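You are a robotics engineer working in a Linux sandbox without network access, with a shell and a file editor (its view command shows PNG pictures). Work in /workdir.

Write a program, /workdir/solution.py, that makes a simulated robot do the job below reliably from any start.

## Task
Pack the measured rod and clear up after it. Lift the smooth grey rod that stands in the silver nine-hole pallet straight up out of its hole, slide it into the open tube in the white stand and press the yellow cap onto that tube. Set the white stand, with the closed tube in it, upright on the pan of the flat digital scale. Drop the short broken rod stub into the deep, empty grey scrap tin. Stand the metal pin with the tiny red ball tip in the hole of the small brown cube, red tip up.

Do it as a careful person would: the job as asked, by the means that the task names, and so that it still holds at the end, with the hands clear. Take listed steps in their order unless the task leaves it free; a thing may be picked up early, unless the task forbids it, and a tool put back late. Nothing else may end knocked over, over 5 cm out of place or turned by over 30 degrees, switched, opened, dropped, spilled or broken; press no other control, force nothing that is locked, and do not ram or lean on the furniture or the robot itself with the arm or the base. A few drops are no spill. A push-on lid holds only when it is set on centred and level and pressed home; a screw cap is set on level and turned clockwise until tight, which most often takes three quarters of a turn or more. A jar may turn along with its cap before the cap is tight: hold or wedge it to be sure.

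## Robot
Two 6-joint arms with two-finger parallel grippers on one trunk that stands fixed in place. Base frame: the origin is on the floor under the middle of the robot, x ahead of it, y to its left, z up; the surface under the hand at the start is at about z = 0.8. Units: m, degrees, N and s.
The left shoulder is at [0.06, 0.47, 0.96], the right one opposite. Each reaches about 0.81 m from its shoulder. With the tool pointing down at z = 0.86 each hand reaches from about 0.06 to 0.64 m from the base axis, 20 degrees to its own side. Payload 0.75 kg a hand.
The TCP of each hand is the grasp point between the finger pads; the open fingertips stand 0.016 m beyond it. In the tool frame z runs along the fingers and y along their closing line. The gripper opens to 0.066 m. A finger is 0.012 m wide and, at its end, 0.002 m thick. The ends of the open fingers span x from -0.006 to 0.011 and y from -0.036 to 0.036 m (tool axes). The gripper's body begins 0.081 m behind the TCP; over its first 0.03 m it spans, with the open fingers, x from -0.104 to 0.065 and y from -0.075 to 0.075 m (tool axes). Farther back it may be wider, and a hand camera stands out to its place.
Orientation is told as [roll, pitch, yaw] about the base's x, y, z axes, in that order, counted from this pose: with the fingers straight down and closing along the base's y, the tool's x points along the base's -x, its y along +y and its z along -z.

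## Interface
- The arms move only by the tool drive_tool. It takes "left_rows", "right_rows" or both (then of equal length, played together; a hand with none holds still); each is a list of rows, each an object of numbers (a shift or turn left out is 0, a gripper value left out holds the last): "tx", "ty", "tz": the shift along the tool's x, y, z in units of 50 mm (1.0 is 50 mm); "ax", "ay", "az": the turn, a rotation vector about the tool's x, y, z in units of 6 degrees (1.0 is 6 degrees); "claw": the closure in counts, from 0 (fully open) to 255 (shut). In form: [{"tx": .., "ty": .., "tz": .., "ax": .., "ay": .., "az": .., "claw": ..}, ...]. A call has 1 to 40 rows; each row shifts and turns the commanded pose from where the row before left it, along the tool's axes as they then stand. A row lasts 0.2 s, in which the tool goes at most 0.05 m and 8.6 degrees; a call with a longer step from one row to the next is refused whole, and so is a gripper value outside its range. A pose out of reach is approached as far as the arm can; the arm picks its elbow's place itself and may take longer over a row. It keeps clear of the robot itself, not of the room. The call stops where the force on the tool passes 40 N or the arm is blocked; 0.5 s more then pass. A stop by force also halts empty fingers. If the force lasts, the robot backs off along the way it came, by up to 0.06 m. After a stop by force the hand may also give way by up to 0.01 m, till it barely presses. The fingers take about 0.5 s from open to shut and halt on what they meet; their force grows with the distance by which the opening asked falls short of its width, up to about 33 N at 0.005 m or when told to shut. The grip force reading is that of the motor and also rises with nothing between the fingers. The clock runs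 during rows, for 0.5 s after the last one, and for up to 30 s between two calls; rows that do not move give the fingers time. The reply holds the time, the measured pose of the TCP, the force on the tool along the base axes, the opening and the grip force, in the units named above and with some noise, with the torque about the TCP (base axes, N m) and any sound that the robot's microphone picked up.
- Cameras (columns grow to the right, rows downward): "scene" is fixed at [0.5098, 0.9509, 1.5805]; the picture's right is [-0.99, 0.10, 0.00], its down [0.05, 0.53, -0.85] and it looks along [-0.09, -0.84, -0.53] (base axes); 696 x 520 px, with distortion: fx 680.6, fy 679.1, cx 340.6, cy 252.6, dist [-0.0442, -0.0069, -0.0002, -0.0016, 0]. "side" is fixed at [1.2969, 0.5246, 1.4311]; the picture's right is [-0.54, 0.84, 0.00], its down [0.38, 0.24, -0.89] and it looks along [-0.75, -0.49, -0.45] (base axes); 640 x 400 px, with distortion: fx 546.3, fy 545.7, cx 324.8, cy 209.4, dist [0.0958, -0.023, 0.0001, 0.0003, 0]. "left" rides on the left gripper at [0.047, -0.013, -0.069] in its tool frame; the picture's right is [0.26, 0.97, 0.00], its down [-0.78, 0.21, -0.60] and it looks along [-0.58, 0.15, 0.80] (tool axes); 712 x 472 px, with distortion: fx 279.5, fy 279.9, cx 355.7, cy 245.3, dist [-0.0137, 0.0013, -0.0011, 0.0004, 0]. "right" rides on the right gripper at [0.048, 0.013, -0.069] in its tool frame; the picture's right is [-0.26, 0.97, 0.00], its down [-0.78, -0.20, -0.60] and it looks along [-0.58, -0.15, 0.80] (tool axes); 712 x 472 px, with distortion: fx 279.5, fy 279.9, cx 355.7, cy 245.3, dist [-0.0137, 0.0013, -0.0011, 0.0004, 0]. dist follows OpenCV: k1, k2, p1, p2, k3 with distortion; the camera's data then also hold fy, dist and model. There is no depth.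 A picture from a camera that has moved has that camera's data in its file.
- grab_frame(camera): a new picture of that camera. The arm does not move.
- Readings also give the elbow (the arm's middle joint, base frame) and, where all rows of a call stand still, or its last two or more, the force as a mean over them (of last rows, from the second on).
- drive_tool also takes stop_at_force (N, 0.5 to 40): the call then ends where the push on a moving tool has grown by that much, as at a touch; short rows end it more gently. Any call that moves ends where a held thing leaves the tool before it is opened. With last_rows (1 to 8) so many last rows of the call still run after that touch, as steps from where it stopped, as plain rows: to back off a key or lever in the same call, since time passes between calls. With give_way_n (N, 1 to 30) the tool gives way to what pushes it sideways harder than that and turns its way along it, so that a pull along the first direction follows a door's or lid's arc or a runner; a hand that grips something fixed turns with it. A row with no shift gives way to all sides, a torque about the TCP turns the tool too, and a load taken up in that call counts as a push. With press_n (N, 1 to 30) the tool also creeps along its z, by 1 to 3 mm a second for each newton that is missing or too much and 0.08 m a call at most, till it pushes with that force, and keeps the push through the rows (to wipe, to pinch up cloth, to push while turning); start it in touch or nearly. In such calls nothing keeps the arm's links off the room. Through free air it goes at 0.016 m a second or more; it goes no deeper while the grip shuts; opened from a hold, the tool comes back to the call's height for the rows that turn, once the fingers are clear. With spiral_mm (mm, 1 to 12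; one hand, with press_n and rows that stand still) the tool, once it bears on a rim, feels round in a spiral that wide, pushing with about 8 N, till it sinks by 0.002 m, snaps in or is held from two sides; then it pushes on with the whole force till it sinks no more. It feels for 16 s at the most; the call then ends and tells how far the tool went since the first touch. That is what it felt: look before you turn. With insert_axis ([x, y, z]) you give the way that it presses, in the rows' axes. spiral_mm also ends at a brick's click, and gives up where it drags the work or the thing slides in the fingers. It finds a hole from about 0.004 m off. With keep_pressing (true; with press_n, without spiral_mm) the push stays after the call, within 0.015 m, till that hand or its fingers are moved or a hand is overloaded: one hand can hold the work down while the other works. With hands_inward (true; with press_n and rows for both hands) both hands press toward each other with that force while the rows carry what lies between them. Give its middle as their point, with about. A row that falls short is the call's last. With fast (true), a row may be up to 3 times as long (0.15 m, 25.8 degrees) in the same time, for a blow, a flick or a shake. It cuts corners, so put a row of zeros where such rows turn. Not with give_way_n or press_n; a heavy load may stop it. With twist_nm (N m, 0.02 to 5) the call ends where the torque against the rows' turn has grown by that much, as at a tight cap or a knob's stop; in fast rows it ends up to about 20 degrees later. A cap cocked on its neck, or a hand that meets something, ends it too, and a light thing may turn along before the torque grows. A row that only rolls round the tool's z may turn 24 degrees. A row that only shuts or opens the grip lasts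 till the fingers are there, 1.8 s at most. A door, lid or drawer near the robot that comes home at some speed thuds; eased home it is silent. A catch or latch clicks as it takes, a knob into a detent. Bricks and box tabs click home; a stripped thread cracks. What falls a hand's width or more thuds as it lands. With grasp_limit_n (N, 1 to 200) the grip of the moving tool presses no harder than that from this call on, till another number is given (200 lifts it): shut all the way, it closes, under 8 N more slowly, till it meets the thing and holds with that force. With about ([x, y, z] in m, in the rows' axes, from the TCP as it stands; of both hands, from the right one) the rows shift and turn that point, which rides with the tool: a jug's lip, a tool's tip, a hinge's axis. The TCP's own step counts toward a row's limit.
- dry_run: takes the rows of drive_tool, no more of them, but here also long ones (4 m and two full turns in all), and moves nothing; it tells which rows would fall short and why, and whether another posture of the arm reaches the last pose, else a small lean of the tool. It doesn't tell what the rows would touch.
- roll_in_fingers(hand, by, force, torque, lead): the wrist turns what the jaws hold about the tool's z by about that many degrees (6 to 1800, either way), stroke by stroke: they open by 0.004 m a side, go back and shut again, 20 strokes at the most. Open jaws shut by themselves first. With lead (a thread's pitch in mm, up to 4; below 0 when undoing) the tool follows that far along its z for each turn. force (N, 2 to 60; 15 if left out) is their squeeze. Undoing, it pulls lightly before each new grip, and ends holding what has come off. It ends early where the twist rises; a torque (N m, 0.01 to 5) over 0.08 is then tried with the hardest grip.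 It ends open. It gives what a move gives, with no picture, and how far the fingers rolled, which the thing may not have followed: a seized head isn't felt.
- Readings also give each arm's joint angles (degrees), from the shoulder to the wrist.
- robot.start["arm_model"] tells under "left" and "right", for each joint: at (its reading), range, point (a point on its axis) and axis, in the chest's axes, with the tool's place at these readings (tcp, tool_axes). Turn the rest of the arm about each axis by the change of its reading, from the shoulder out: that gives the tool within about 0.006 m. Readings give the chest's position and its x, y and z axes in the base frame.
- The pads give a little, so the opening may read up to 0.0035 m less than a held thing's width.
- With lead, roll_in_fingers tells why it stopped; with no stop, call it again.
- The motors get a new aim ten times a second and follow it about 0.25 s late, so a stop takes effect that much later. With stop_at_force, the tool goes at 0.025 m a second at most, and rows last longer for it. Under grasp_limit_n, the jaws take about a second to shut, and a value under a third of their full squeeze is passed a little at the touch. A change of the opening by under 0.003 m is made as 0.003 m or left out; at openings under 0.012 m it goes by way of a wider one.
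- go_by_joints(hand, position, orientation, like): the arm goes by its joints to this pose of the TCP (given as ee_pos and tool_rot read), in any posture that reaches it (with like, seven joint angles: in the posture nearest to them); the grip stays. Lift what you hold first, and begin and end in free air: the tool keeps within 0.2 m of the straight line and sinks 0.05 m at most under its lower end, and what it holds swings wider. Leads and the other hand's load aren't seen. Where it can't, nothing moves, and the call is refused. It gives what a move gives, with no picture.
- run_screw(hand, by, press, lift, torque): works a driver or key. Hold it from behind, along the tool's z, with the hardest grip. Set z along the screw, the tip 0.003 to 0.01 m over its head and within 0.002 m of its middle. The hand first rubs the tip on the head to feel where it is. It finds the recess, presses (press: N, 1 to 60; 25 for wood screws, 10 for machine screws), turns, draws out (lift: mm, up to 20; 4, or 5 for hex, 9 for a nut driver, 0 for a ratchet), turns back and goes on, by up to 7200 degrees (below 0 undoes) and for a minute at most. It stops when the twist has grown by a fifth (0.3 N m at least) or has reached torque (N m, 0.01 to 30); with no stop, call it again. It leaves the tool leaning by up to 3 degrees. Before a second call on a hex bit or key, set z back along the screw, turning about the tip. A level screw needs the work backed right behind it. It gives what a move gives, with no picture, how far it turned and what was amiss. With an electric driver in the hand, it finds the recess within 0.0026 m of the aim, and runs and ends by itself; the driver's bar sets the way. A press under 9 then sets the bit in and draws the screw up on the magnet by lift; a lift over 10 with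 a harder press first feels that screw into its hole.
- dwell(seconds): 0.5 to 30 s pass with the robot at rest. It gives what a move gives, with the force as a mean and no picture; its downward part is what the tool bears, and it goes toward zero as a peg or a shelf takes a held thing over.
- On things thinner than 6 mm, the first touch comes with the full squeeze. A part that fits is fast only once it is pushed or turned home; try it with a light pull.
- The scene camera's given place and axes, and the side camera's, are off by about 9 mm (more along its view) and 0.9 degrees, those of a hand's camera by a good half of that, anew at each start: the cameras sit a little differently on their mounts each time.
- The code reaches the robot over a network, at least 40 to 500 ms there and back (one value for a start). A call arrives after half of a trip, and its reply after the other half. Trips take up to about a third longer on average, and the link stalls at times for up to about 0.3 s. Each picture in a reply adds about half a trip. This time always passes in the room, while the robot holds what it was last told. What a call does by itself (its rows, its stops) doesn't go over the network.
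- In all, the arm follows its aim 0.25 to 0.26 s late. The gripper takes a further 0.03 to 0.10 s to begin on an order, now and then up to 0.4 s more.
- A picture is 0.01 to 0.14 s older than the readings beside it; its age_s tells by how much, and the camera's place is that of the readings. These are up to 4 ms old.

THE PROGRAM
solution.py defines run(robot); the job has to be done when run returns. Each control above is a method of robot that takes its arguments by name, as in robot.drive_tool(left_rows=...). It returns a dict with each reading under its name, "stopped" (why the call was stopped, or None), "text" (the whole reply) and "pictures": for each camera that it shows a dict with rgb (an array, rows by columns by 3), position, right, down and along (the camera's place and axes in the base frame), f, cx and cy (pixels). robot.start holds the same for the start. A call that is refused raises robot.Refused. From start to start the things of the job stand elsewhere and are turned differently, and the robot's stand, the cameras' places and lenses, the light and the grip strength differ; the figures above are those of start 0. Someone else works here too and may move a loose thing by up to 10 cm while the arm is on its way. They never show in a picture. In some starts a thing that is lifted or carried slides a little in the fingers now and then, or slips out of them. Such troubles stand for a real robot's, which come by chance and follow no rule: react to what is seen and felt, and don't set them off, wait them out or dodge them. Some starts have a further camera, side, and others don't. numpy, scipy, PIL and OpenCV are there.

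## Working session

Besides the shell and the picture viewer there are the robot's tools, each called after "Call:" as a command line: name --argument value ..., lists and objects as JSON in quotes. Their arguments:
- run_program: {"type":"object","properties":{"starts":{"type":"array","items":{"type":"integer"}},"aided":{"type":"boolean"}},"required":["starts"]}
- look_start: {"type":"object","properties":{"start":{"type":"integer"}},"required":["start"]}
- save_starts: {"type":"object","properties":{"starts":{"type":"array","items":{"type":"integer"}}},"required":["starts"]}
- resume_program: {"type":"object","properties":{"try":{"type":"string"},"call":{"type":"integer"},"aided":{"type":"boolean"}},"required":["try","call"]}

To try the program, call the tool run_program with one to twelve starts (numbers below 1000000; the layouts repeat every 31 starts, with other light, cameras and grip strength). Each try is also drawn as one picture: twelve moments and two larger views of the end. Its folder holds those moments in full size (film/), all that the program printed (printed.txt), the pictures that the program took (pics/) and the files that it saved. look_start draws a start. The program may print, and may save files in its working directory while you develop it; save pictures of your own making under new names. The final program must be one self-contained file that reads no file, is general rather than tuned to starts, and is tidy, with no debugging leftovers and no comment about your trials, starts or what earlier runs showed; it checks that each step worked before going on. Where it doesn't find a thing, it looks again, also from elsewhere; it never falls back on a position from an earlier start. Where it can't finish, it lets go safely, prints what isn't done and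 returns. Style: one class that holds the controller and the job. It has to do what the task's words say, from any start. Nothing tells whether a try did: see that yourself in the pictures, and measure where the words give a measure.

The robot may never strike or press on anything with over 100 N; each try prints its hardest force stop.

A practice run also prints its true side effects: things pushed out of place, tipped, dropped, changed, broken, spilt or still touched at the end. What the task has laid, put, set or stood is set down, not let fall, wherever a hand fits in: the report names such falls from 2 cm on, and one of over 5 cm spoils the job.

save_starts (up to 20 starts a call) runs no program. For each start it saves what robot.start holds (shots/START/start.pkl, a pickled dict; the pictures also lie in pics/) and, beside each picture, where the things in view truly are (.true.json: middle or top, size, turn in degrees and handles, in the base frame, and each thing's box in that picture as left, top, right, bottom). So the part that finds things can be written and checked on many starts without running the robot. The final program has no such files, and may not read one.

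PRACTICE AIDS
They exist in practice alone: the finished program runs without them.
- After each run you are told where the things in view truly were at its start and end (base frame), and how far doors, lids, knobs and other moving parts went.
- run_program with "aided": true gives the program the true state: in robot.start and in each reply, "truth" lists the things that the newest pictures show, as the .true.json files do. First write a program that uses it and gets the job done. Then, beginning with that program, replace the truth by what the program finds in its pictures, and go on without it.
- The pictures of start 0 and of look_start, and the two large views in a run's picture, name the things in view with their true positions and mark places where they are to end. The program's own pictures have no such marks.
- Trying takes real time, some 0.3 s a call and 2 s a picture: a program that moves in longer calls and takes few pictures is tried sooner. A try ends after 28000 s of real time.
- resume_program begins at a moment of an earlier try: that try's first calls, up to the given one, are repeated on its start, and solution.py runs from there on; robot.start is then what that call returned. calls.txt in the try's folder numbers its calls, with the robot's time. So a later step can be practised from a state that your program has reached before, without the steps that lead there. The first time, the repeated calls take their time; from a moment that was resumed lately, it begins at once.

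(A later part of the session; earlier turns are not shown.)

```bash
cd /workdir && ls -la . dev runs && cat dev/kin.py
```

```text
.:
total 36
drwxr-xr-x  7 agent agent 4096 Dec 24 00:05 .
drwxr-xr-x 22 root  root  4096 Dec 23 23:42 ..
drwxr-xr-x  3 agent agent 4096 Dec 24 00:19 dev
drwxr-xr-x  2 agent agent 4096 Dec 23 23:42 pics
drwxr-xr-x 12 agent agent 4096 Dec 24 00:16 runs
drwxr-xr-x 42 agent agent 4096 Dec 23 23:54 shots
-rw-r--r--  1 agent agent  628 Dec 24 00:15 solution.py
drwxr-xr-x  3 agent agent 4096 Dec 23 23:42 start0

dev:
total 3264
drwxr-xr-x 3 agent agent    4096 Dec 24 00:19 .
drwxr-xr-x 7 agent agent    4096 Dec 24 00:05 ..
drwxr-xr-x 2 agent agent    4096 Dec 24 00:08 __pycache__
-rw-r--r-- 1 agent agent    3914 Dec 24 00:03 ba.py
-rw-r--r-- 1 agent agent    2995 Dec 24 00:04 err.py
-rw-r--r-- 1 agent agent     987 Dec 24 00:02 fit1.py
-rw-r--r-- 1 agent agent   12908 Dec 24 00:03 fit1.txt
-rw-r--r-- 1 agent agent     726 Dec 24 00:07 fric.py
-rw-r--r-- 1 agent agent     759 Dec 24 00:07 fric2.py
-rw-r--r-- 1 agent agent    1147 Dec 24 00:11 fric3.py
-rw-r--r-- 1 agent agent     646 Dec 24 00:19 fric4.py
-rw-r--r-- 1 agent agent    1357 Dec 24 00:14 hand.py
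-rw-r--r-- 1 agent agent    4037 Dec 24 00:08 kin.py
-rw-r--r-- 1 agent agent     773 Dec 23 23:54 l2.py
-rw-r--r-- 1 agent agent     706 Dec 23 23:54 layouts.py
-rw-r--r-- 1 agent agent  125904 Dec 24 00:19 m0.png
-rw-r--r-- 1 agent agent 3105819 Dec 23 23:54 m1.png
-rw-r--r-- 1 agent agent    1491 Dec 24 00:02 pal.py
-rw-r--r-- 1 agent agent     665 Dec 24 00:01 sheet.py
-rw-r--r-- 1 agent agent    9277 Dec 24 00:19 vis.py
-rw-r--r-- 1 agent agent    9090 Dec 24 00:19 vis_gamma.py

runs:
total 48
drwxr-xr-x 12 agent agent 4096 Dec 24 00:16 .
drwxr-xr-x  7 agent agent 4096 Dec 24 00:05 ..
drwxr-xr-x  4 agent agent 4096 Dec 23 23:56 003_start0
drwxr-xr-x  4 agent agent 4096 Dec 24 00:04 004_start15
drwxr-xr-x  4 agent agent 4096 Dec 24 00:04 004_start2
drwxr-xr-x  4 agent agent 4096 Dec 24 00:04 004_start22
drwxr-xr-x  4 agent agent 4096 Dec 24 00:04 004_start5
drwxr-xr-x  4 agent agent 4096 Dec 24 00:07 005_start1
drwxr-xr-x  4 agent agent 4096 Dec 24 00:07 005_start3
drwxr-xr-x  4 agent agent 4096 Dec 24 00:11 006_start1
drwxr-xr-x  4 agent agent 4096 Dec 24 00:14 007_start22
drwxr-xr-x  4 agent agent 4096 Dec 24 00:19 008_start1
import numpy as np, pickle, time
from scipy.spatial.transform import Rotation as Rot
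R0=np.diag([-1.,1,-1])
def rv(v):
    v=np.asarray(v,float); a=np.sqrt(v@v)
    if a<1e-12: return np.eye(3)
    x,y,z=v/a; K=np.array([[0,-z,y],[z,0,-x],[-y,x,0]])
    return np.eye(3)+np.sin(a)*K+(1-np.cos(a))*K@K
def lg(R): return Rot.from_matrix(R).as_rotvec()
def T(R=np.eye(3),p=(0,0,0)):
    M=np.eye(4); M[:3,:3]=R; M[:3,3]=p; return M
def inv(M): return T(M[:3,:3].T,-M[:3,:3].T@M[:3,3])
def rpy(a): return Rot.from_euler('xyz',a,degrees=True).as_matrix()@R0
def torpy(R): return Rot.from_matrix(R@R0).as_euler('xyz',degrees=True)
def ortho(M):
    u,_,v=np.linalg.svd(M); return u@v
def tool(yaw,lean=0,spin=0):
    "yaw: heading; lean: fingers swing out toward heading; spin about tool z"
    return rv([0,0,np.radians(yaw)])@rv([0,-np.radians(lean),0])@R0@rv([0,0,np.radians(spin)])
J6=[0,1,3,4,5,6]
class Arm:
    def __init__(s,m):
        s.at=np.radians(np.array(m['at'])[J6]); s.rng=np.radians(np.array(m['range'])[J6])
        s.pt=np.array(m['point'])[J6]+[0,0,.96]; a=np.array(m['axis'])[J6]; s.ax=a/np.linalg.norm(a,axis=1)[:,None]
        s.T0=T(ortho(np.array(m['tool_axes']).T),np.array(m['tcp'])+[0,0,.96])
    def fk(s,q,full=False):
        M=np.eye(4); P=[];A=[]
        for i in range(6):
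            P.append(M[:3,:3]@s.pt[i]+M[:3,3]); A.append(M[:3,:3]@s.ax[i])
            R=rv(s.ax[i]*(q[i]-s.at[i])); M=M@T(R,s.pt[i]-R@s.pt[i])
        M=M@s.T0
        return (M,np.array(P),np.array(A)) if full else M
    def ik(s,G,q):
        q=np.array(q,float)
        for it in range(60):
            M,P,A=s.fk(q,True)
            e=np.r_[G[:3,3]-M[:3,3],.2*lg(G[:3,:3]@M[:3,:3].T)]
            if e@e<1e-12: break
            J=np.vstack([np.cross(A,M[:3,3]-P).T,.2*A.T])
            d=np.linalg.solve(J.T@J+1e-6*np.eye(6),J.T@e)
            q=np.clip(q+d*min(1,.4/np.abs(d).max()),s.rng[:,0],s.rng[:,1])
        return q,np.sqrt(e@e)
def read(r,h): return T(rpy(r[h+'_tool_rot']),r[h+'_ee_pos'])
def joints(r,h): return np.radians(np.array(r[h+'_joint angles'])[J6])
def campose(p): return T(ortho(np.array([p['right'],p['down'],p['along']]).T),p['position'])
class Drv:
    def __init__(s,robot):
        s.r=robot; s.last=robot.start; s.arm={h:Arm(robot.start['arm_model'][h]) for h in('left','right')}
        s.cmd={h:read(s.last,h) for h in s.arm}; s.log=[]; s.shots=[]
    def rows(s,h,G,step=.03,deg=6):
        A=s.cmd[h]; w=lg(A[:3,:3].T@G[:3,:3]); d=G[:3,3]-A[:3,3]
        n=int(max(1,np.ceil(np.linalg.norm(d)/step),np.ceil(np.degrees(np.linalg.norm(w))/deg)))
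        out=[];R=A[:3,:3]
        for i in range(n):
            t=R.T@d/n/.05; a=np.degrees(w)/n/6
            out.append(dict(zip(('tx','ty','tz','ax','ay','az'),map(float,np.r_[t,a])))); R=R@rv(w/n)
        return out
    def go(s,h,G,step=.03,deg=6,still=1,claw=None,**k):
        rows=s.rows(h,G,step,deg)+[{}]*still
        if claw is not None: rows[0]['claw']=claw
        while rows:
            s.last=s.r.drive_tool(**{h+'_rows':rows[:40]},**k); rows=rows[40:]
            if s.last['stopped']: print('STOP',s.last['stopped']); break
        s.cmd[h]=G.copy()
        s.log.append((h,G.copy(),s.last)); return s.last
    def claw(s,h,c,**k):
        s.last=s.r.drive_tool(**{h+'_rows':[{'claw':c}]},**k); return s.last
    def shot(s,h,tag=''):
        r=s.r.grab_frame(camera=h)
        s.shots.append(dict(h=h,tag=tag,pic=r['pictures'][h],last=s.last,cmd={a:b.copy() for a,b in s.cmd.items()},truth=r.get('truth')))
        return r['pictures'][h]
    def ok(s,h,G):
        q,e=s.arm[h].ik(G,joints(s.last,h)); return e<1e-4 and q[2]>np.radians(18) and q[4]>np.radians(15)
    def save(s): pickle.dump(dict(shots=s.shots,log=s.log,start=s.r.start),open('data.pkl','wb'))
def fine(arm,r,h):
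    q=joints(r,h); M,P,A=arm.fk(q,True); G=read(r,h); k=np.radians(.1)/1e-4
    J=np.vstack([k*np.cross(A,M[:3,3]-P).T*.4,A.T,np.eye(6)]); e=np.r_[k*(G-M)[:3,3]*.4,lg(G[:3,:3]@M[:3,:3].T),np.zeros(6)]
    return q+np.linalg.lstsq(J,e,rcond=None)[0]
```

```bash
cd /workdir && cat dev/vis.py && cat dev/ba.py && cat dev/sheet.py && cat dev/layouts.py
```

```text
from kin import *
import cv2,os
GAM=float(os.environ.get('GAM',1))
from scipy.spatial import ConvexHull
def circle(r,c=(0,0,0),n=48):
    a=np.arange(n)*2*np.pi/n
    return np.c_[r*np.cos(a),r*np.sin(a),0*a]+c
def rrect(hx,hy,r,z,n=7):
    out=[]
    for k,(sx,sy) in enumerate(((1,1),(-1,1),(-1,-1),(1,-1))):
        a=(k+np.linspace(0,1,n))*np.pi/2
        out.append(np.c_[sx*(hx-r)+r*np.cos(a),sy*(hy-r)+r*np.sin(a),0*a+z])
    return np.vstack(out)
def rbox(hx,hy,h,r):
    out=[]
    for a in np.linspace(0,np.pi/2,5):
        i=r*(1-np.cos(a)); dz=r*(1-np.sin(a))
        out+= [rrect(hx-i,hy-i,r-i+1e-5,h-dz,5),rrect(hx-i,hy-i,r-i+1e-5,dz,5)]
    return np.vstack(out)
def lathe(*prof): return np.vstack([circle(r,(0,0,z)) for r,z in prof])
LUM=np.ones(3)/3; YEL=np.array([.5,.5,-1]); BRN=np.array([1.,0,-1]); RED=np.array([1,-.6,-.4])
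class Part:
    def __init__(s,name,pts,col=None,solid=False,zmin=-1,draw=True):
        s.name=name; s.pts=np.asarray(pts)/1e3; s.col=col; s.solid=solid; s.zmin=zmin/1e3; s.draw=draw
        if solid:
            d=np.vstack([circle(1,n=16),[[0,0,1],[0,0,-1]]]); s.planes=np.c_[d,(s.pts@d.T).max(0)]
G0=dict(p=42,pw=71.5,pr=16,pz=64,ring=9,rz=64,smx=21,smy=61,smr=4,sl=70,sw=20,sr=3,sh=50,shr=10,tr=9.5,tz=94,tb=6.5,cw=20,cr=3,cb=5.5,cz=40,kr=13,kz=28,kc=1,wl=110,ww=85,wr=18,wz=18,bx=-86,by=-55,br=9,bz=20,rr=5,rl=100,ur=6,ul=30,n0=40,n1=42,nz=75,nr=40,pir=5,pil=70,ball=3,bl=85)
def shapes(g=G0):
    import types; g=types.SimpleNamespace(**g)
    S={}
    p=g.p
    S['pallet']=[Part('body',np.vstack([rrect(70,70,16,64),rrect(70,70,16,20)]),solid=True,draw=False),Part('top',rrect(g.pw,g.pw,g.pr,g.pz),LUM)]+[Part('ring%d%d'%(i,j),circle(g.ring,(p*i,p*j,g.rz)),-LUM) for i in(-1,0,1) for j in(-1,0,1)]+[Part('sm%d%d'%(i,j),circle(g.smr,(g.smx*i,g.smy*j,64)),-LUM) for i in(-1,1) for j in(-1,1)]
    S['stand']=[Part('body',rbox(g.sl,g.sw,40,g.sr),LUM,True,8)]+[Part('hole%d'%i,circle(g.shr,(g.sh*i,0,40)),-LUM) for i in(-1,1)]
    S['tube']=[Part('body',lathe((g.tr,40),(g.tr,g.tz)),None,True,45),Part('bore',circle(g.tb,(0,0,g.tz)),-LUM)]
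    S['cube']=[Part('body',rbox(g.cw,g.cw,g.cz,g.cr),BRN,True,8),Part('bore',circle(g.cb,(0,0,g.cz)),-LUM)]
    S['cap']=[Part('body',lathe((g.kr,0),(g.kr,g.kz-g.kc),(g.kr-g.kc,g.kz)),YEL,True)]
    S['scale']=[Part('top',rrect(g.wl,g.ww,g.wr,g.wz),LUM),Part('btn',circle(g.br,(g.bx,g.by,g.bz)),-LUM)]
    S['rod']=[Part('body',lathe((g.rr,0),(g.rr,g.rl)),None,True,25)]
    S['stub']=[Part('body',lathe((g.ur,0),(g.ur,g.ul)),None,True)]
    S['tin']=[Part('body',lathe((g.n0,0),(g.n1,g.nz)),None,True),Part('rim',circle(g.nr,(0,0,g.nz)),-LUM)]
    S['pin']=[Part('body',lathe((g.pir,0),(g.pir,g.pil)),None,True),Part('ball',lathe(*[(g.ball*np.sin(a)+1e-3,g.bl-g.ball*np.cos(a)) for a in np.linspace(0,np.pi,9)]),RED,True)]
    return S
class Pic:
    def __init__(s,p):
        s.rgb=p['rgb']; s.im=cv2.GaussianBlur(p['rgb'].astype(np.float32),(0,0),.6); s.lin=cv2.GaussianBlur((p['rgb'].astype(np.float32)/255)**GAM*255,(0,0),.6); s.f=np.array([p['f'],p['fy']]); s.c=np.array([p['cx'],p['cy']]); s.d=p['dist']; s.read=campose(p); s.h,s.w=s.im.shape[:2]
    def proj(s,C,X):
        P=(X-C[:3,3])@C[:3,:3]; z=np.maximum(P[...,2],1e-3); x=P[...,0]/z; y=P[...,1]/z
        k1,k2,p1,p2=s.d[:4]; r=np.minimum(x*x+y*y,3); g=1+k1*r+k2*r*r; m=r<3
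        return np.stack([x*g+m*(2*p1*x*y+p2*(r+2*x*x)),y*g+m*(p1*(r+2*y*y)+2*p2*x*y)],-1)*s.f+s.c
    def at(s,uv,im=None):
        return cv2.remap(s.im if im is None else im,uv.astype(np.float32),None,cv2.INTER_LINEAR,borderMode=cv2.BORDER_REPLICATE)
def ap(M,X): return X@M[:3,:3].T+M[:3,3]
def outline(pic,C,O,part,step=3.):
    "local points and local tangents along the part's outline, anticlockwise about inside in the picture"
    M=inv(C)@O; P=ap(M,part.pts); L=part.pts
    if part.solid:
        k=P[:,2]>.01
        if k.sum()<len(k)*.4: return None
        L=L[k][cv2.convexHull((1e3*P[k,:2]/P[k,2:]).astype(np.float32),returnPoints=False)[:,0]]
    else:
        c=P.mean(0)
        if -M[:3,2]@c<.15*np.linalg.norm(c): return None
        L=L[::-1]
    L=np.vstack([L,L[:1]]); P=ap(M,L); u=P/np.linalg.norm(P,axis=1)[:,None]
    cum=np.r_[0,np.cumsum(np.linalg.norm(np.diff(u,axis=0),axis=1))]*pic.f[0]
    n=max(10,int(cum[-1]/step)); t=(np.arange(n)+.5)*cum[-1]/n
    X=np.stack([np.interp(t,cum,L[:,i]) for i in range(3)],1)
    D=np.diff(L,axis=0)[np.searchsorted(cum,t)-1]
    return X,D/np.linalg.norm(D,axis=1)[:,None]
def hidden(c,X,O,planes,grow=0.,back=0.):
    Oi=inv(O); a=ap(Oi,c); d=ap(Oi,X)-a; d*=1-back/np.linalg.norm(d,axis=1)[:,None]
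    den=d@planes[:,:3].T; t=(planes[:,3]+grow-planes[:,:3]@a)/np.where(np.abs(den)<1e-12,1e-12,den)
    return np.where(den<0,t,0).max(1).clip(0)<np.where(den>=0,t,1).min(1).clip(None,1)
def samples(pic,C,poses,S,mask=None):
    out=[]
    for n,O in poses.items():
        for part in S[n]:
            if not part.draw: continue
            o=outline(pic,C,O,part)
            if o is None: continue
            X,D=o; W=ap(O,X); uv=pic.proj(C,W)
            k=(X[:,2]>=part.zmin)&(ap(inv(C),W)[:,2]>.02)&(uv>4).all(1)&(uv<[pic.w-5,pic.h-5]).all(1)
            if not k.any(): continue
            X,D,W,uv=X[k],D[k],W[k],uv[k]
            k=np.ones(len(X),bool) if mask is None else ~mask[uv[:,1].astype(int),uv[:,0].astype(int)]
            for m,O2 in poses.items():
                if m==n: continue
                for p2 in S[m]:
                    if p2.solid: k&=~hidden(C[:3,3],W,O2,p2.planes,.001,.002)
            if k.sum()>=3: out.append((n,part,X[k],D[k]))
    return out
def measure(pic,C,O,part,X,D,rng):
    W=ap(O,X); uv=pic.proj(C,W); t=pic.proj(C,ap(O,X+1e-5*D))-uv; t/=np.linalg.norm(t,axis=1)[:,None]+1e-12
    nrm=np.c_[t[:,1],-t[:,0]]
    s=np.arange(-rng-1,rng+1.01,.5)
    g=uv[:,None]+s[None,:,None]*nrm[:,None]
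    pr=sum(pic.at(g+k*t[:,None],pic.lin) for k in(-1,0,1))/3; pr=pr/(GAM*(pr.mean((1,2),keepdims=True)/255+1e-3)**(1-1/GAM))
    gr=pr[:,:-2]-pr[:,2:]; s=s[1:-1]
    e=np.sqrt((gr**2).mean(2)) if part.col is None else gr@part.col
    pk=(e[:,1:-1]>=e[:,:-2])&(e[:,1:-1]>e[:,2:])&(e[:,1:-1]>3)
    sc=pk*np.sqrt(np.abs(e[:,1:-1]))*np.exp(-.5*(s[1:-1]/(.8*rng))**2)
    j=sc.argmax(1)+1; i=np.arange(len(j)); a,b,c=e[i,j-1],e[i,j],e[i,j+1]
    off=s[j]+.25*(a-c)/np.minimum(a-2*b+c,-1e-6)
    w=(sc.max(1)>0)*np.clip(b/15,0,1); off=np.where(w>0,off,0)
    P=ap(inv(C),W); m=nrm*pic.f/P[:,2:]; g=np.c_[m,-(m*P[:,:2]).sum(1)/P[:,2]]@C[:3,:3].T
    return W,uv,nrm,g,off,w
def coarse(pic,C,poses,S,mask):
    sm=samples(pic,C,poses,S,mask); 
    Ws=[];N=[]
    for n,part,X,D in sm:
        if part.col is None: continue
        W,uv,nrm,*_=measure(pic,C,poses[n],part,X,D,2); Ws.append(W); N.append(nrm*(-1 if part.col.sum()<-.5 else 1))
    W=np.vstack(Ws);N=np.vstack(N)
    L=np.sqrt(pic.im.mean(2)); G=-np.dstack([cv2.Sobel(L,cv2.CV_32F,1,0),cv2.Sobel(L,cv2.CV_32F,0,1)])
    for span,st,bl in((6,1,3),):
        Gb=cv2.GaussianBlur(G,(0,0),bl); Gb/=np.linalg.norm(Gb,axis=2,keepdims=True)+2
        r=np.radians(np.arange(-span,span+.1,st)); best=(-1e9,C)
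        for a in r:
            for b in r:
                for c in r[::2]:
                    C2=C@T(rv([a,b,c])); v=(pic.at(pic.proj(C2,W)[None],Gb)[0]*N).sum()
                    if v>best[0]: best=(v,C2)
        C=best[1]
    return C
def fitcam(pic,C,poses,S,mask,rngs=(12,12,8,8,5,5,3,3,2,2)):
    C0=C.copy()
    for rng in rngs:
        J=[];r=[];w=[]
        for n,part,X,D in samples(pic,C,poses,S,mask):
            if n in('tin','stub'): continue
            W,uv,nrm,g,off,ww=measure(pic,C,poses[n],part,X,D,rng)
            J.append(-np.c_[g,np.cross(W-C[:3,3],g)]); r.append(off); w.append(ww)
        J=np.vstack(J);r=np.concatenate(r);w=np.concatenate(w); x=np.zeros(6)
        Pr=np.diag([1/.01**2]*3+[1/.05**2]*3)*rng**2; e=np.r_[C0[:3,3]-C[:3,3],lg(C0[:3,:3]@C[:3,:3].T)]
        for it in range(5):
            k=w/(1+((r-J@x)/(.3*rng))**2); H=J.T@(J*k[:,None])+Pr
            x=np.linalg.solve(H,J.T@(k*r)+Pr@e)
        C=T(rv(x[3:])@C[:3,:3],C[:3,3]+x[:3])
    return C,H,((np.abs(r)<1)*(w>0)).mean()
def draw(pic,C,poses,S,mask=None,z=1):
    im=cv2.resize(pic.rgb,None,fx=z,fy=z,interpolation=cv2.INTER_CUBIC)
    for n,part,X,D in samples(pic,C,poses,S,mask):
        for u in (pic.proj(C,ap(poses[n],X))+.5)*z-.5: cv2.circle(im,tuple(np.round(u).astype(int)),0 if z==1 else 1,(255,0,0),-1)
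    return im
def trueposes(tr):
    t={a['name']:np.array(a.get('centre',a.get('top'))) for a in tr}
    def f(n,dx=0,z=.8): return T(np.eye(3),[t[n][0]+dx,t[n][1],z])
    P=dict(pallet=f('aluminium rod pallet',-.005),stand=f('tube stand'),tube=f('packing tube'),cube=f('master pin stand'),cap=f('tube cap'),scale=f('flat digital scale'),rod=f('carbide rod blank',0,.844),stub=f('broken rod stub'),tin=f('carbide scrap tin'))
    P['pin']=T(rv([-np.pi/2,0,0]),t['ruby tipped master pin']-[0,.044,0])
    return P
def fingermask(shots):
    m=np.percentile([s['pic']['rgb'].max(2) for s in shots],93,axis=0)<95
    m[:120]=0
    m=cv2.morphologyEx(m.astype(np.uint8),cv2.MORPH_OPEN,np.ones((3,3)))
    n,l,st,_=cv2.connectedComponentsWithStats(m); m=np.isin(l,[i for i in range(1,n) if st[i,4]>8000])
    return cv2.dilate(m.astype(np.uint8),np.ones((9,9)))>0
import sys; sys.path.insert(0,'dev')
from vis import *
import glob
g=dict(G0); keys=list(g); NG=len(keys)
R=[]
for run in sorted(glob.glob('runs/004_start*')):
    d=pickle.load(open(run+'/data.pkl','rb')); res,masks=pickle.load(open(run+'/cams.pkl','rb'))
    R.append(dict(run=run,poses=trueposes(d['start']['truth']),true=trueposes(d['start']['truth']),masks=masks,v=[dict(i=i,C=C,pic=Pic(d['shots'][i]['pic']),m=masks[d['shots'][i]['h']]) for i,C,H,q in res if q>.6]))
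    print(run,len(R[-1]['v']))
names=list(R[0]['poses']); NO=len(names)*3+1
def support(pic,C,O,part,W,nrm):
    P=ap(inv(C)@O,part.pts); P=P[P[:,2]>.01]; u=P[:,:2]/P[:,2:]*pic.f
    return u
bias=np.zeros(len(R))
for it,rng in enumerate((4,3,3,2,2,2)):
    S=shapes(g); Sd=[shapes({**g,k:g[k]+.2}) for k in keys]
    dep={(n,j):[k for k in range(NG) if not np.allclose(Sd[k][n][j].pts,p.pts,atol=1e-9)] for n in S for j,p in enumerate(S[n])}
    N=NG+NO*len(R); HH=np.zeros((N,N)); bb=np.zeros(N); stats={}
    for ri,r in enumerate(R):
        o=NG+NO*ri
        for v in r['v']:
            C=v['C'];pic=v['pic']; Js=[];rs=[];ws=[]
            for n,part,X,D in samples(pic,C,r['poses'],S,v['m']):
                O=r['poses'][n]; W,uv,nrm,gg,off,w=measure(pic,C,O,part,X,D,rng)
                J=np.zeros((len(W),N+6)); J[:,N:]=-np.c_[gg,np.cross(W-C[:3,3],gg)]
                k=o+3*names.index(n); J[:,k:k+2]=gg[:,:2]; J[:,k+2]=np.cross(W-O[:3,3],gg)[:,2]
                e=uv+off[:,None]*nrm; l=pic.at(np.stack([e-nrm,e+nrm],1)).mean(2); sg=(l[:,0]-l[:,1])/(l.sum(1)+1e-6)
                J[:,o+NO-1]=sg; off=off-sg*bias[ri]
                j=S[n].index(part)
                M=inv(C)@O; a=ap(M,X); b=ap(M,X+1e-5*D); t=b[:,:2]/b[:,2:]-a[:,:2]/a[:,2:]; t/=np.linalg.norm(t,axis=1)[:,None]; n2=np.c_[t[:,1],-t[:,0]]
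                for kk in dep[n,j]:
                    dp=(Sd[kk][n][j].pts-part.pts)/.2
                    along=((part.pts[None]-X[:,None])*D[:,None]).sum(2); perp=np.linalg.norm(part.pts[None]-X[:,None]-along[...,None]*D[:,None],axis=2)
                    i1=np.where(along>=0,perp,9).argmin(1); i0=np.where(along<0,perp,9).argmin(1); ii=np.arange(len(X))
                    f=np.abs(along[ii,i0])/(np.abs(along[ii,i0])+np.abs(along[ii,i1])+1e-9)
                    J[:,kk]=((dp[i0]*(1-f[:,None])+dp[i1]*f[:,None])@O[:3,:3].T*gg).sum(1)
                Js.append(J);rs.append(off);ws.append(w/(1+(off/(.2*rng))**2))
                stats.setdefault((n,part.name[:2]),[]).extend(off[w>.3])
            J=np.vstack(Js);rr=np.concatenate(rs);w=np.concatenate(ws)
            H=J.T@(J*w[:,None]); b=J.T@(w*rr); H[N:,N:]+=np.diag([1e5]*3+[1e3]*3)
            v['Hi']=np.linalg.inv(H[N:,N:]); v['B']=H[N:,:N]; v['b']=b[N:]; v['H']=H[N:,N:]; v['q']=(np.abs(rr)<.7)[w>0].mean()
            HH+=H[:N,:N]-v['B'].T@v['Hi']@v['B']; bb+=b[:N]-v['B'].T@v['Hi']@v['b']
        for k,n in enumerate(names):
            k=o+3*k; p=np.array([1/.0003**2]*2+[1/.005**2]); e=np.r_[(r['true'][n]-r['poses'][n])[:2,3],lg(r['true'][n][:3,:3]@r['poses'][n][:3,:3].T)[2]]
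            HH[k:k+3,k:k+3]+=np.diag(p); bb[k:k+3]+=p*e
    HH[:NG,:NG]+=np.eye(NG)*3
    x=np.linalg.solve(HH,bb)
    for k in range(NG): g[keys[k]]+=x[k]
    for ri,r in enumerate(R):
        o=NG+NO*ri; bias[ri]+=x[o+NO-1]
        for k,n in enumerate(names):
            d=x[o+3*k:o+3*k+3]; O=r['poses'][n]; r['poses'][n]=T(rv([0,0,d[2]])@O[:3,:3],O[:3,3]+[d[0],d[1],0])
        for v in r['v']:
            d=v['Hi']@(v['b']-v['B']@x); C=v['C']; v['C']=T(rv(d[3:])@C[:3,:3],C[:3,3]+d[:3])
print({k:round(float(v),2) for k,v in g.items()},bias)
print({k:(round(float(np.median(v)),2),round(float(np.median(np.abs(v))),2)) for k,v in stats.items()})
for r in R:
    print({n:np.round((r['poses'][n]-r['true'][n])[:2,3]*1e3,1).tolist() for n in names})
    pickle.dump(([(v['i'],v['C'],v['H'],v['q']) for v in r['v']],r['masks']),open(r['run']+'/cams2.pkl','wb'))
import sys,pickle,numpy as np,cv2
def sheet(ims,cols,fn,sc=1.0):
    ims=[cv2.resize(i,None,fx=sc,fy=sc,interpolation=cv2.INTER_AREA if sc<1 else cv2.INTER_CUBIC) for i in ims]
    while len(ims)%cols: ims.append(np.zeros_like(ims[0]))
    cv2.imwrite(fn,np.vstack([np.hstack(ims[i:i+cols]) for i in range(0,len(ims),cols)])[:,:,::-1])
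def lab(im,t):
    im=im.copy(); cv2.putText(im,t,(5,22),0,.7,(0,255,0),2); return im
if __name__=='__main__':
    d=pickle.load(open(sys.argv[1]+'/data.pkl','rb'))
    idx=eval(sys.argv[2])
    sheet([lab(d['shots'][i]['pic']['rgb'],f"{i} {d['shots'][i]['tag']}") for i in idx],int(sys.argv[3]),'dev/m0.png',float(sys.argv[4]))
import json,glob,pickle
names=['carbide rod blank','aluminium rod pallet','ruby tipped master pin','master pin stand','tube stand','packing tube','tube cap','broken rod stub','flat digital scale','flat digital scale pan','carbide scrap tin','oil felt tin']
def truth(s):
    T={}
    for f in glob.glob(f'shots/{s}/pics/*.true.json'):
        for t in json.load(open(f))['things']: T[t['name']]=t
    return T
if __name__=='__main__':
  allnames=set()
  for n in names:
    print(n)
    for s in range(40):
        T=truth(s); allnames|=set(T)
        t=T.get(n)
        if t: print('  ',s,t.get('centre',t.get('top')),t['size'],t['yaw'],t.get('tilt'))
        else: print('  ',s,'none')
  print(allnames)
```

View /workdir/start0/pics/000_side.png

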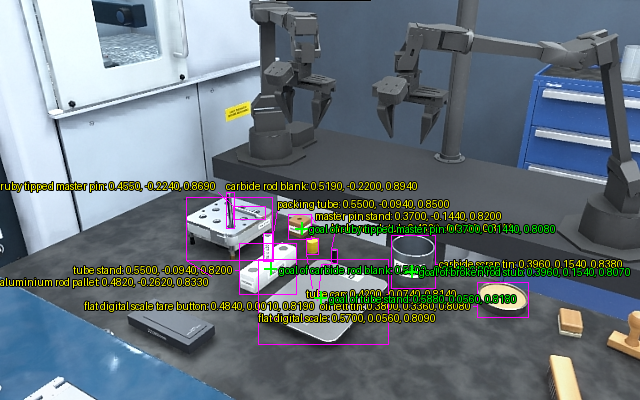

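```bash
cd /workdir && python3 dev/sheet.py runs/004_start22 "range(0,36,3)" 3 0.75 && python3 -c "
import pickle,json
d=pickle.load(open('runs/004_start22/data.pkl','rb'))
for t in d['start']['truth']: print(t)
print(d['start'].keys())
print(d['start']['arm_model']['right'])
print(d['log'][5][2]['text'])
"; cat dev/err.py; ls runs/004_start22 runs/004_start22/film; cat solution.py
```

```text
{'name': 'carbide rod blank', 'centre': [0.469, -0.26, 0.894], 'size': [0.01, 0.01, 0.1], 'yaw': -180.0, 'tilt': 0, 'foot_top_z': [0.844, 0.944]}
{'name': 'yellow cap packing tube', 'top': [0.5, -0.134, 0.809], 'size': [0.013, 0.013], 'yaw': -180.0}
{'name': 'packing tube', 'centre': [0.5, -0.134, 0.85], 'size': [0.019, 0.019, 0.088], 'yaw': -180.0, 'tilt': 0, 'foot_top_z': [0.806, 0.894]}
{'name': 'tube stand', 'centre': [0.5, -0.134, 0.82], 'size': [0.14, 0.04, 0.04], 'yaw': -180.0, 'tilt': 0, 'foot_top_z': [0.8, 0.84]}
{'name': 'flat digital scale pan', 'top': [0.538, 0.016, 0.818], 'size': [0.146, 0.14], 'yaw': -90.0}
{'name': 'broken rod stub', 'centre': [0.372, -0.007, 0.815], 'size': [0.012, 0.012, 0.03], 'yaw': 145.0, 'tilt': 0, 'foot_top_z': [0.8, 0.83]}
{'name': 'carbide scrap tin', 'centre': [0.338, 0.123, 0.838], 'size': [0.086, 0.084, 0.075], 'yaw': 28.0, 'tilt': 0, 'foot_top_z': [0.8, 0.875]}
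{'name': 'ruby tipped master pin', 'centre': [0.405, -0.264, 0.869], 'size': [0.01, 0.01, 0.088], 'yaw': -180.0, 'tilt': 90, 'foot_top_z': [0.864, 0.874]}
{'name': 'master pin stand bore', 'top': [0.32, -0.184, 0.808], 'size': [0.011, 0.011], 'yaw': -180.0}
{'name': 'aluminium rod pallet', 'centre': [0.432, -0.302, 0.833], 'size': [0.15, 0.14, 0.065], 'yaw': -180.0, 'tilt': 0, 'foot_top_z': [0.8, 0.865]}
{'name': 'master pin stand', 'centre': [0.32, -0.184, 0.82], 'size': [0.04, 0.04, 0.04], 'yaw': -180.0, 'tilt': 0, 'foot_top_z': [0.8, 0.84]}
{'name': 'tube cap', 'centre': [0.37, -0.114, 0.814], 'size': [0.026, 0.026, 0.028], 'yaw': -180.0, 'tilt': 0, 'foot_top_z': [0.8, 0.828]}
{'name': 'flat digital scale tare button', 'centre': [0.434, -0.039, 0.819], 'handles': [[0.434, -0.039, 0.821]], 'moves': 'slides', 'axis': [0.0, 0.0, -1.0], 'now': -0.0, 'shut_open': [0.0, 0.002]}
{'name': 'oil felt tin', 'centre': [0.33, 0.296, 0.808], 'size': [0.09, 0.09, 0.016], 'yaw': -180.0, 'tilt': 0, 'foot_top_z': [0.8, 0.816]}
{'name': 'flat digital scale', 'centre': [0.52, 0.016, 0.809], 'size': [0.17, 0.22, 0.018], 'yaw': -90.0, 'tilt': 0, 'foot_top_z': [0.8, 0.818]}
{'name': 'felt oiling block', 'centre': [0.34, 0.416, 0.812], 'size': [0.05, 0.034, 0.024], 'yaw': -165.0, 'tilt': 0, 'foot_top_z': [0.8, 0.824]}
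dict_keys(['stopped', 'text', 't', 'left_ee_pos', 'left_tool_rot', 'left_force', 'left_ft_torque', 'left_finger_gap', 'left_grip_force', 'left_joint angles', 'left_elbow', 'right_ee_pos', 'right_tool_rot', 'right_force', 'right_ft_torque', 'right_finger_gap', 'right_grip_force', 'right_joint angles', 'right_elbow', 'chest position', 'chest axes', 'truth', 'pictures', 'arm_model'])
{'at': [39.68, 3.56, 0.0, 85.36, -0.1, 91.6, 39.57], 'range': [[-175.0, 175.0], [-104.0, 70.0], [0.0, 0.0], [2.0, 178.0], [-175.0, 175.0], [-105.0, 126.0], [-175.0, 175.0]], 'point': [[0.06, -0.47, -0.048], [0.06, -0.47, 0.0], [0.06, -0.47, 0.0], [0.1201, -0.4201, 0.2957], [0.274, -0.2925, 0.2995], [0.351, -0.2287, 0.3014], [0.3503, -0.2294, 0.1966]], 'axis': [[0.0, 0.0, 1.0], [-0.6384, 0.7697, 0.0], [0.0, 0.0, 0.0], [-0.6384, 0.7697, 0.0], [0.7695, 0.6383, 0.0188], [-0.6384, 0.7697, -0.0017], [-0.0059, -0.0072, -1.0]], 'slides': [False, False, False, False, False, False, False], 'tcp': [0.3499, -0.2301, 0.1016], 'tool_axes': [[-1.0, -0.0009, 0.0051], [-0.0009, 1.0, -0.0072], [-0.0051, -0.0072, -1.0]]}
t: 14.9
left_ee_pos: [0.3006, 0.4207, 1.0768]
left_tool_rot: [-0.9, 0.5, 0.1]
left_force: [5.9, -2.1, 1.0]
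left_mean force: [6.32, -1.47, 0.95]
left_ft_torque: [0.04, -0.2, 0.02]
left_finger_gap: 0.0659
left_grip_force: 0.2
left_joint angles: [10.8, -21.1, 0.0, 108.2, 1.0, 93.3, 10.9]
left_elbow: [0.008, 0.4801, 1.2611]
right_ee_pos: [0.4282, -0.3054, 1.0019]
right_tool_rot: [-0.2, -0.4, 103.6]
right_force: [-12.4, -6.5, -5.9]
right_mean force: [-12.58, -6.23, -5.42]
right_ft_torque: [0.3, -0.39, -0.09]
right_finger_gap: 0.0659
right_grip_force: 0.0
right_joint angles: [23.9, 9.0, 0.0, 89.8, 0.3, 81.0, -79.8]
right_elbow: [0.157, -0.4269, 1.2471]
right joints allow a turn about the tool's z of: [250.0, -90.0]
chest position: [0.0001, 0.0001, 0.9598]
chest axes: [[1.0, 0.0, 0.0], [0.0, 1.0, 0.0], [0.0, 0.0, 1.0]]
import sys; sys.path.insert(0,'dev')
from vis import *
import glob
np.set_printoptions(linewidth=200,suppress=True,precision=2)
def torques(arm,q):
    M,P,A=arm.fk(q,True)
    ms=[(1,.8,(P[1]+P[2])/2),(2,.35,(P[2]+P[3])/2),(3,.4,(P[3]+P[4])/2),(4,.12,(P[4]+P[5])/2),(5,.6,ap(M,np.array([-.01,0,-.11])))]
    return np.array([sum(A[j]@np.cross(c-P[j],[0,0,-9.81*m]) for l,m,c in ms if l>=j) for j in range(6)])
for run in sorted(glob.glob('runs/004_start*')):
    d=pickle.load(open(run+'/data.pkl','rb')); res,masks=pickle.load(open(run+'/cams2.pkl','rb'))
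    h='right'; arm=Arm(d['start']['arm_model'][h]); rows=[]
    for i,C,H,qq in res:
        s=d['shots'][i]
        if s['h']!=h: continue
        Cr=campose(s['pic']); Tt=read(s['last'],h); q,_=arm.ik(Tt,joints(s['last'],h)); M,P,A=arm.fk(q,True); c=Cr[:3,3]
        Jq=np.vstack([np.cross(A,c-P).T,A.T]); tq=torques(arm,q)
        Jh=np.kron(np.eye(2),M[:3,:3]); Jb=np.vstack([np.c_[np.eye(3),np.cross(np.eye(3),c-P[0]).T],np.c_[np.zeros((3,3)),np.eye(3)]])
        Jl=[];Rk=np.eye(3)
        for j in range(5):
            Rk=Rk@rv(arm.ax[j]*(q[j]-arm.at[j])); Jl.append(np.vstack([np.c_[Rk,np.cross(Rk.T,c-P[j+1]).T],np.c_[np.zeros((3,3)),Rk]]))
        Jl=np.hstack(Jl)
        e=np.r_[C[:3,3]-c,lg(C[:3,:3]@Cr[:3,:3].T)]
        rows.append((i,Jq,Jh,Jb,tq,e,np.linalg.inv(H)*.5+np.diag([.0002**2]*3+[.0006**2]*3),q,Jl,np.degrees(q-joints(s['last'],h))))
    print(run, 'ik-vs-read',np.abs([r[-1] for r in rows]).max(0))
    B=[.03]*6+[.005]*3+[.006]*3+[.004]*3+[.01]*3
    for name,f,pr in (('base',lambda r:np.c_[r[1],r[2],r[3]],B),
        ('+sag',lambda r:np.c_[r[1],r[2],r[3],r[1]*r[4]],B+[.01]*6),
        ('+back',lambda r:np.c_[r[1],r[2],r[3],r[1]*np.tanh(r[4]/.05)],B+[.003]*6),
        ('+sag+back',lambda r:np.c_[r[1],r[2],r[3],r[1]*r[4],r[1]*np.tanh(r[4]/.05)],B+[.01]*6+[.003]*6),
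        ('+sag+back+links',lambda r:np.c_[r[1],r[2],r[3],r[1]*r[4],r[1]*np.tanh(r[4]/.05),r[8]],B+[.01]*6+[.003]*6+([.001]*3+[.003]*3)*5),
        ('+sag+back+gain',lambda r:np.c_[r[1],r[2],r[3],r[1]*r[4],r[1]*np.tanh(r[4]/.05),r[1]*np.sin(r[7]),r[1]*np.cos(r[7])],B+[.01]*6+[.003]*6+[.01]*12),
        ):
        k=np.ones(len(rows))
        for it in range(8):
            H=np.diag(1/np.array(pr)**2); b=0
            for r,kk in zip(rows,k): J=f(r); W=np.linalg.inv(r[6])*kk; H=H+J.T@W@J; b=b+J.T@W@r[5]
            x=np.linalg.solve(H,b); E=np.array([r[5]-f(r)@x for r in rows]); chi=np.array([e@np.linalg.solve(r[6],e) for e,r in zip(E,rows)]); k=1/(1+(chi/12)**2); E=E*([1e3]*3+[57.3]*3)
        print(' ',name,'rms',np.sqrt((E[chi<25]**2).mean(0)),'chi %.2f'%np.median(chi),[r[0] for r,c in zip(rows,chi) if c>25])
        if name=='+sag+back':
            print('     off',np.degrees(x[:6]),'he',x[6:9]*1e3,np.degrees(x[9:12]),'base',x[12:15]*1e3,np.degrees(x[15:18]),'sag',np.degrees(x[18:24]),'back',np.degrees(x[24:30]))
            sd=np.sqrt(np.diag(np.linalg.inv(H))); print('     he sd',sd[6:9]*1e3,np.degrees(sd[9:12]))
runs/004_start22:
calls.txt
cams.pkl
cams2.pkl
data.pkl
film
film.png
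pics
printed.txt
solution.py

runs/004_start22/film:
00_0s.png
01_5s.png
02_20s.png
03_26s.png
04_41s.png
05_47s.png
06_60s.png
07_69s.png
08_82s.png
09_88s.png
10_100s.png
11_103s.png
import sys; sys.path.insert(0,'/workdir/dev')
from kin import *
def run(robot):
    D=Drv(robot); h='right'; arm=D.arm[h]
    try:
        D.go('left',T(tool(0),[.3,.42,1.08]))
        G=T(tool(35,25,0),[.5,-.16,1.05]); D.go(h,G)
        G=T(tool(35,25,0),[.5,-.16,.99]); D.go(h,G,step=.01)
        Rz=rv([0,0,np.radians(35)])
        for still,rot in ((0,0),(1,0),(0,.05)):
            for v,n in (([0,.5,0],6),([0,-.5,0],7),([.5,0,0],9),([-.5,0,0],10),([0,0,-1.5],6)):
                for i in range(n):
                    G=T(rv([0,0,np.radians(rot)])@G[:3,:3],G[:3,3]+Rz@v/1e3); D.go(h,G,still=still)
    finally: D.save()
```

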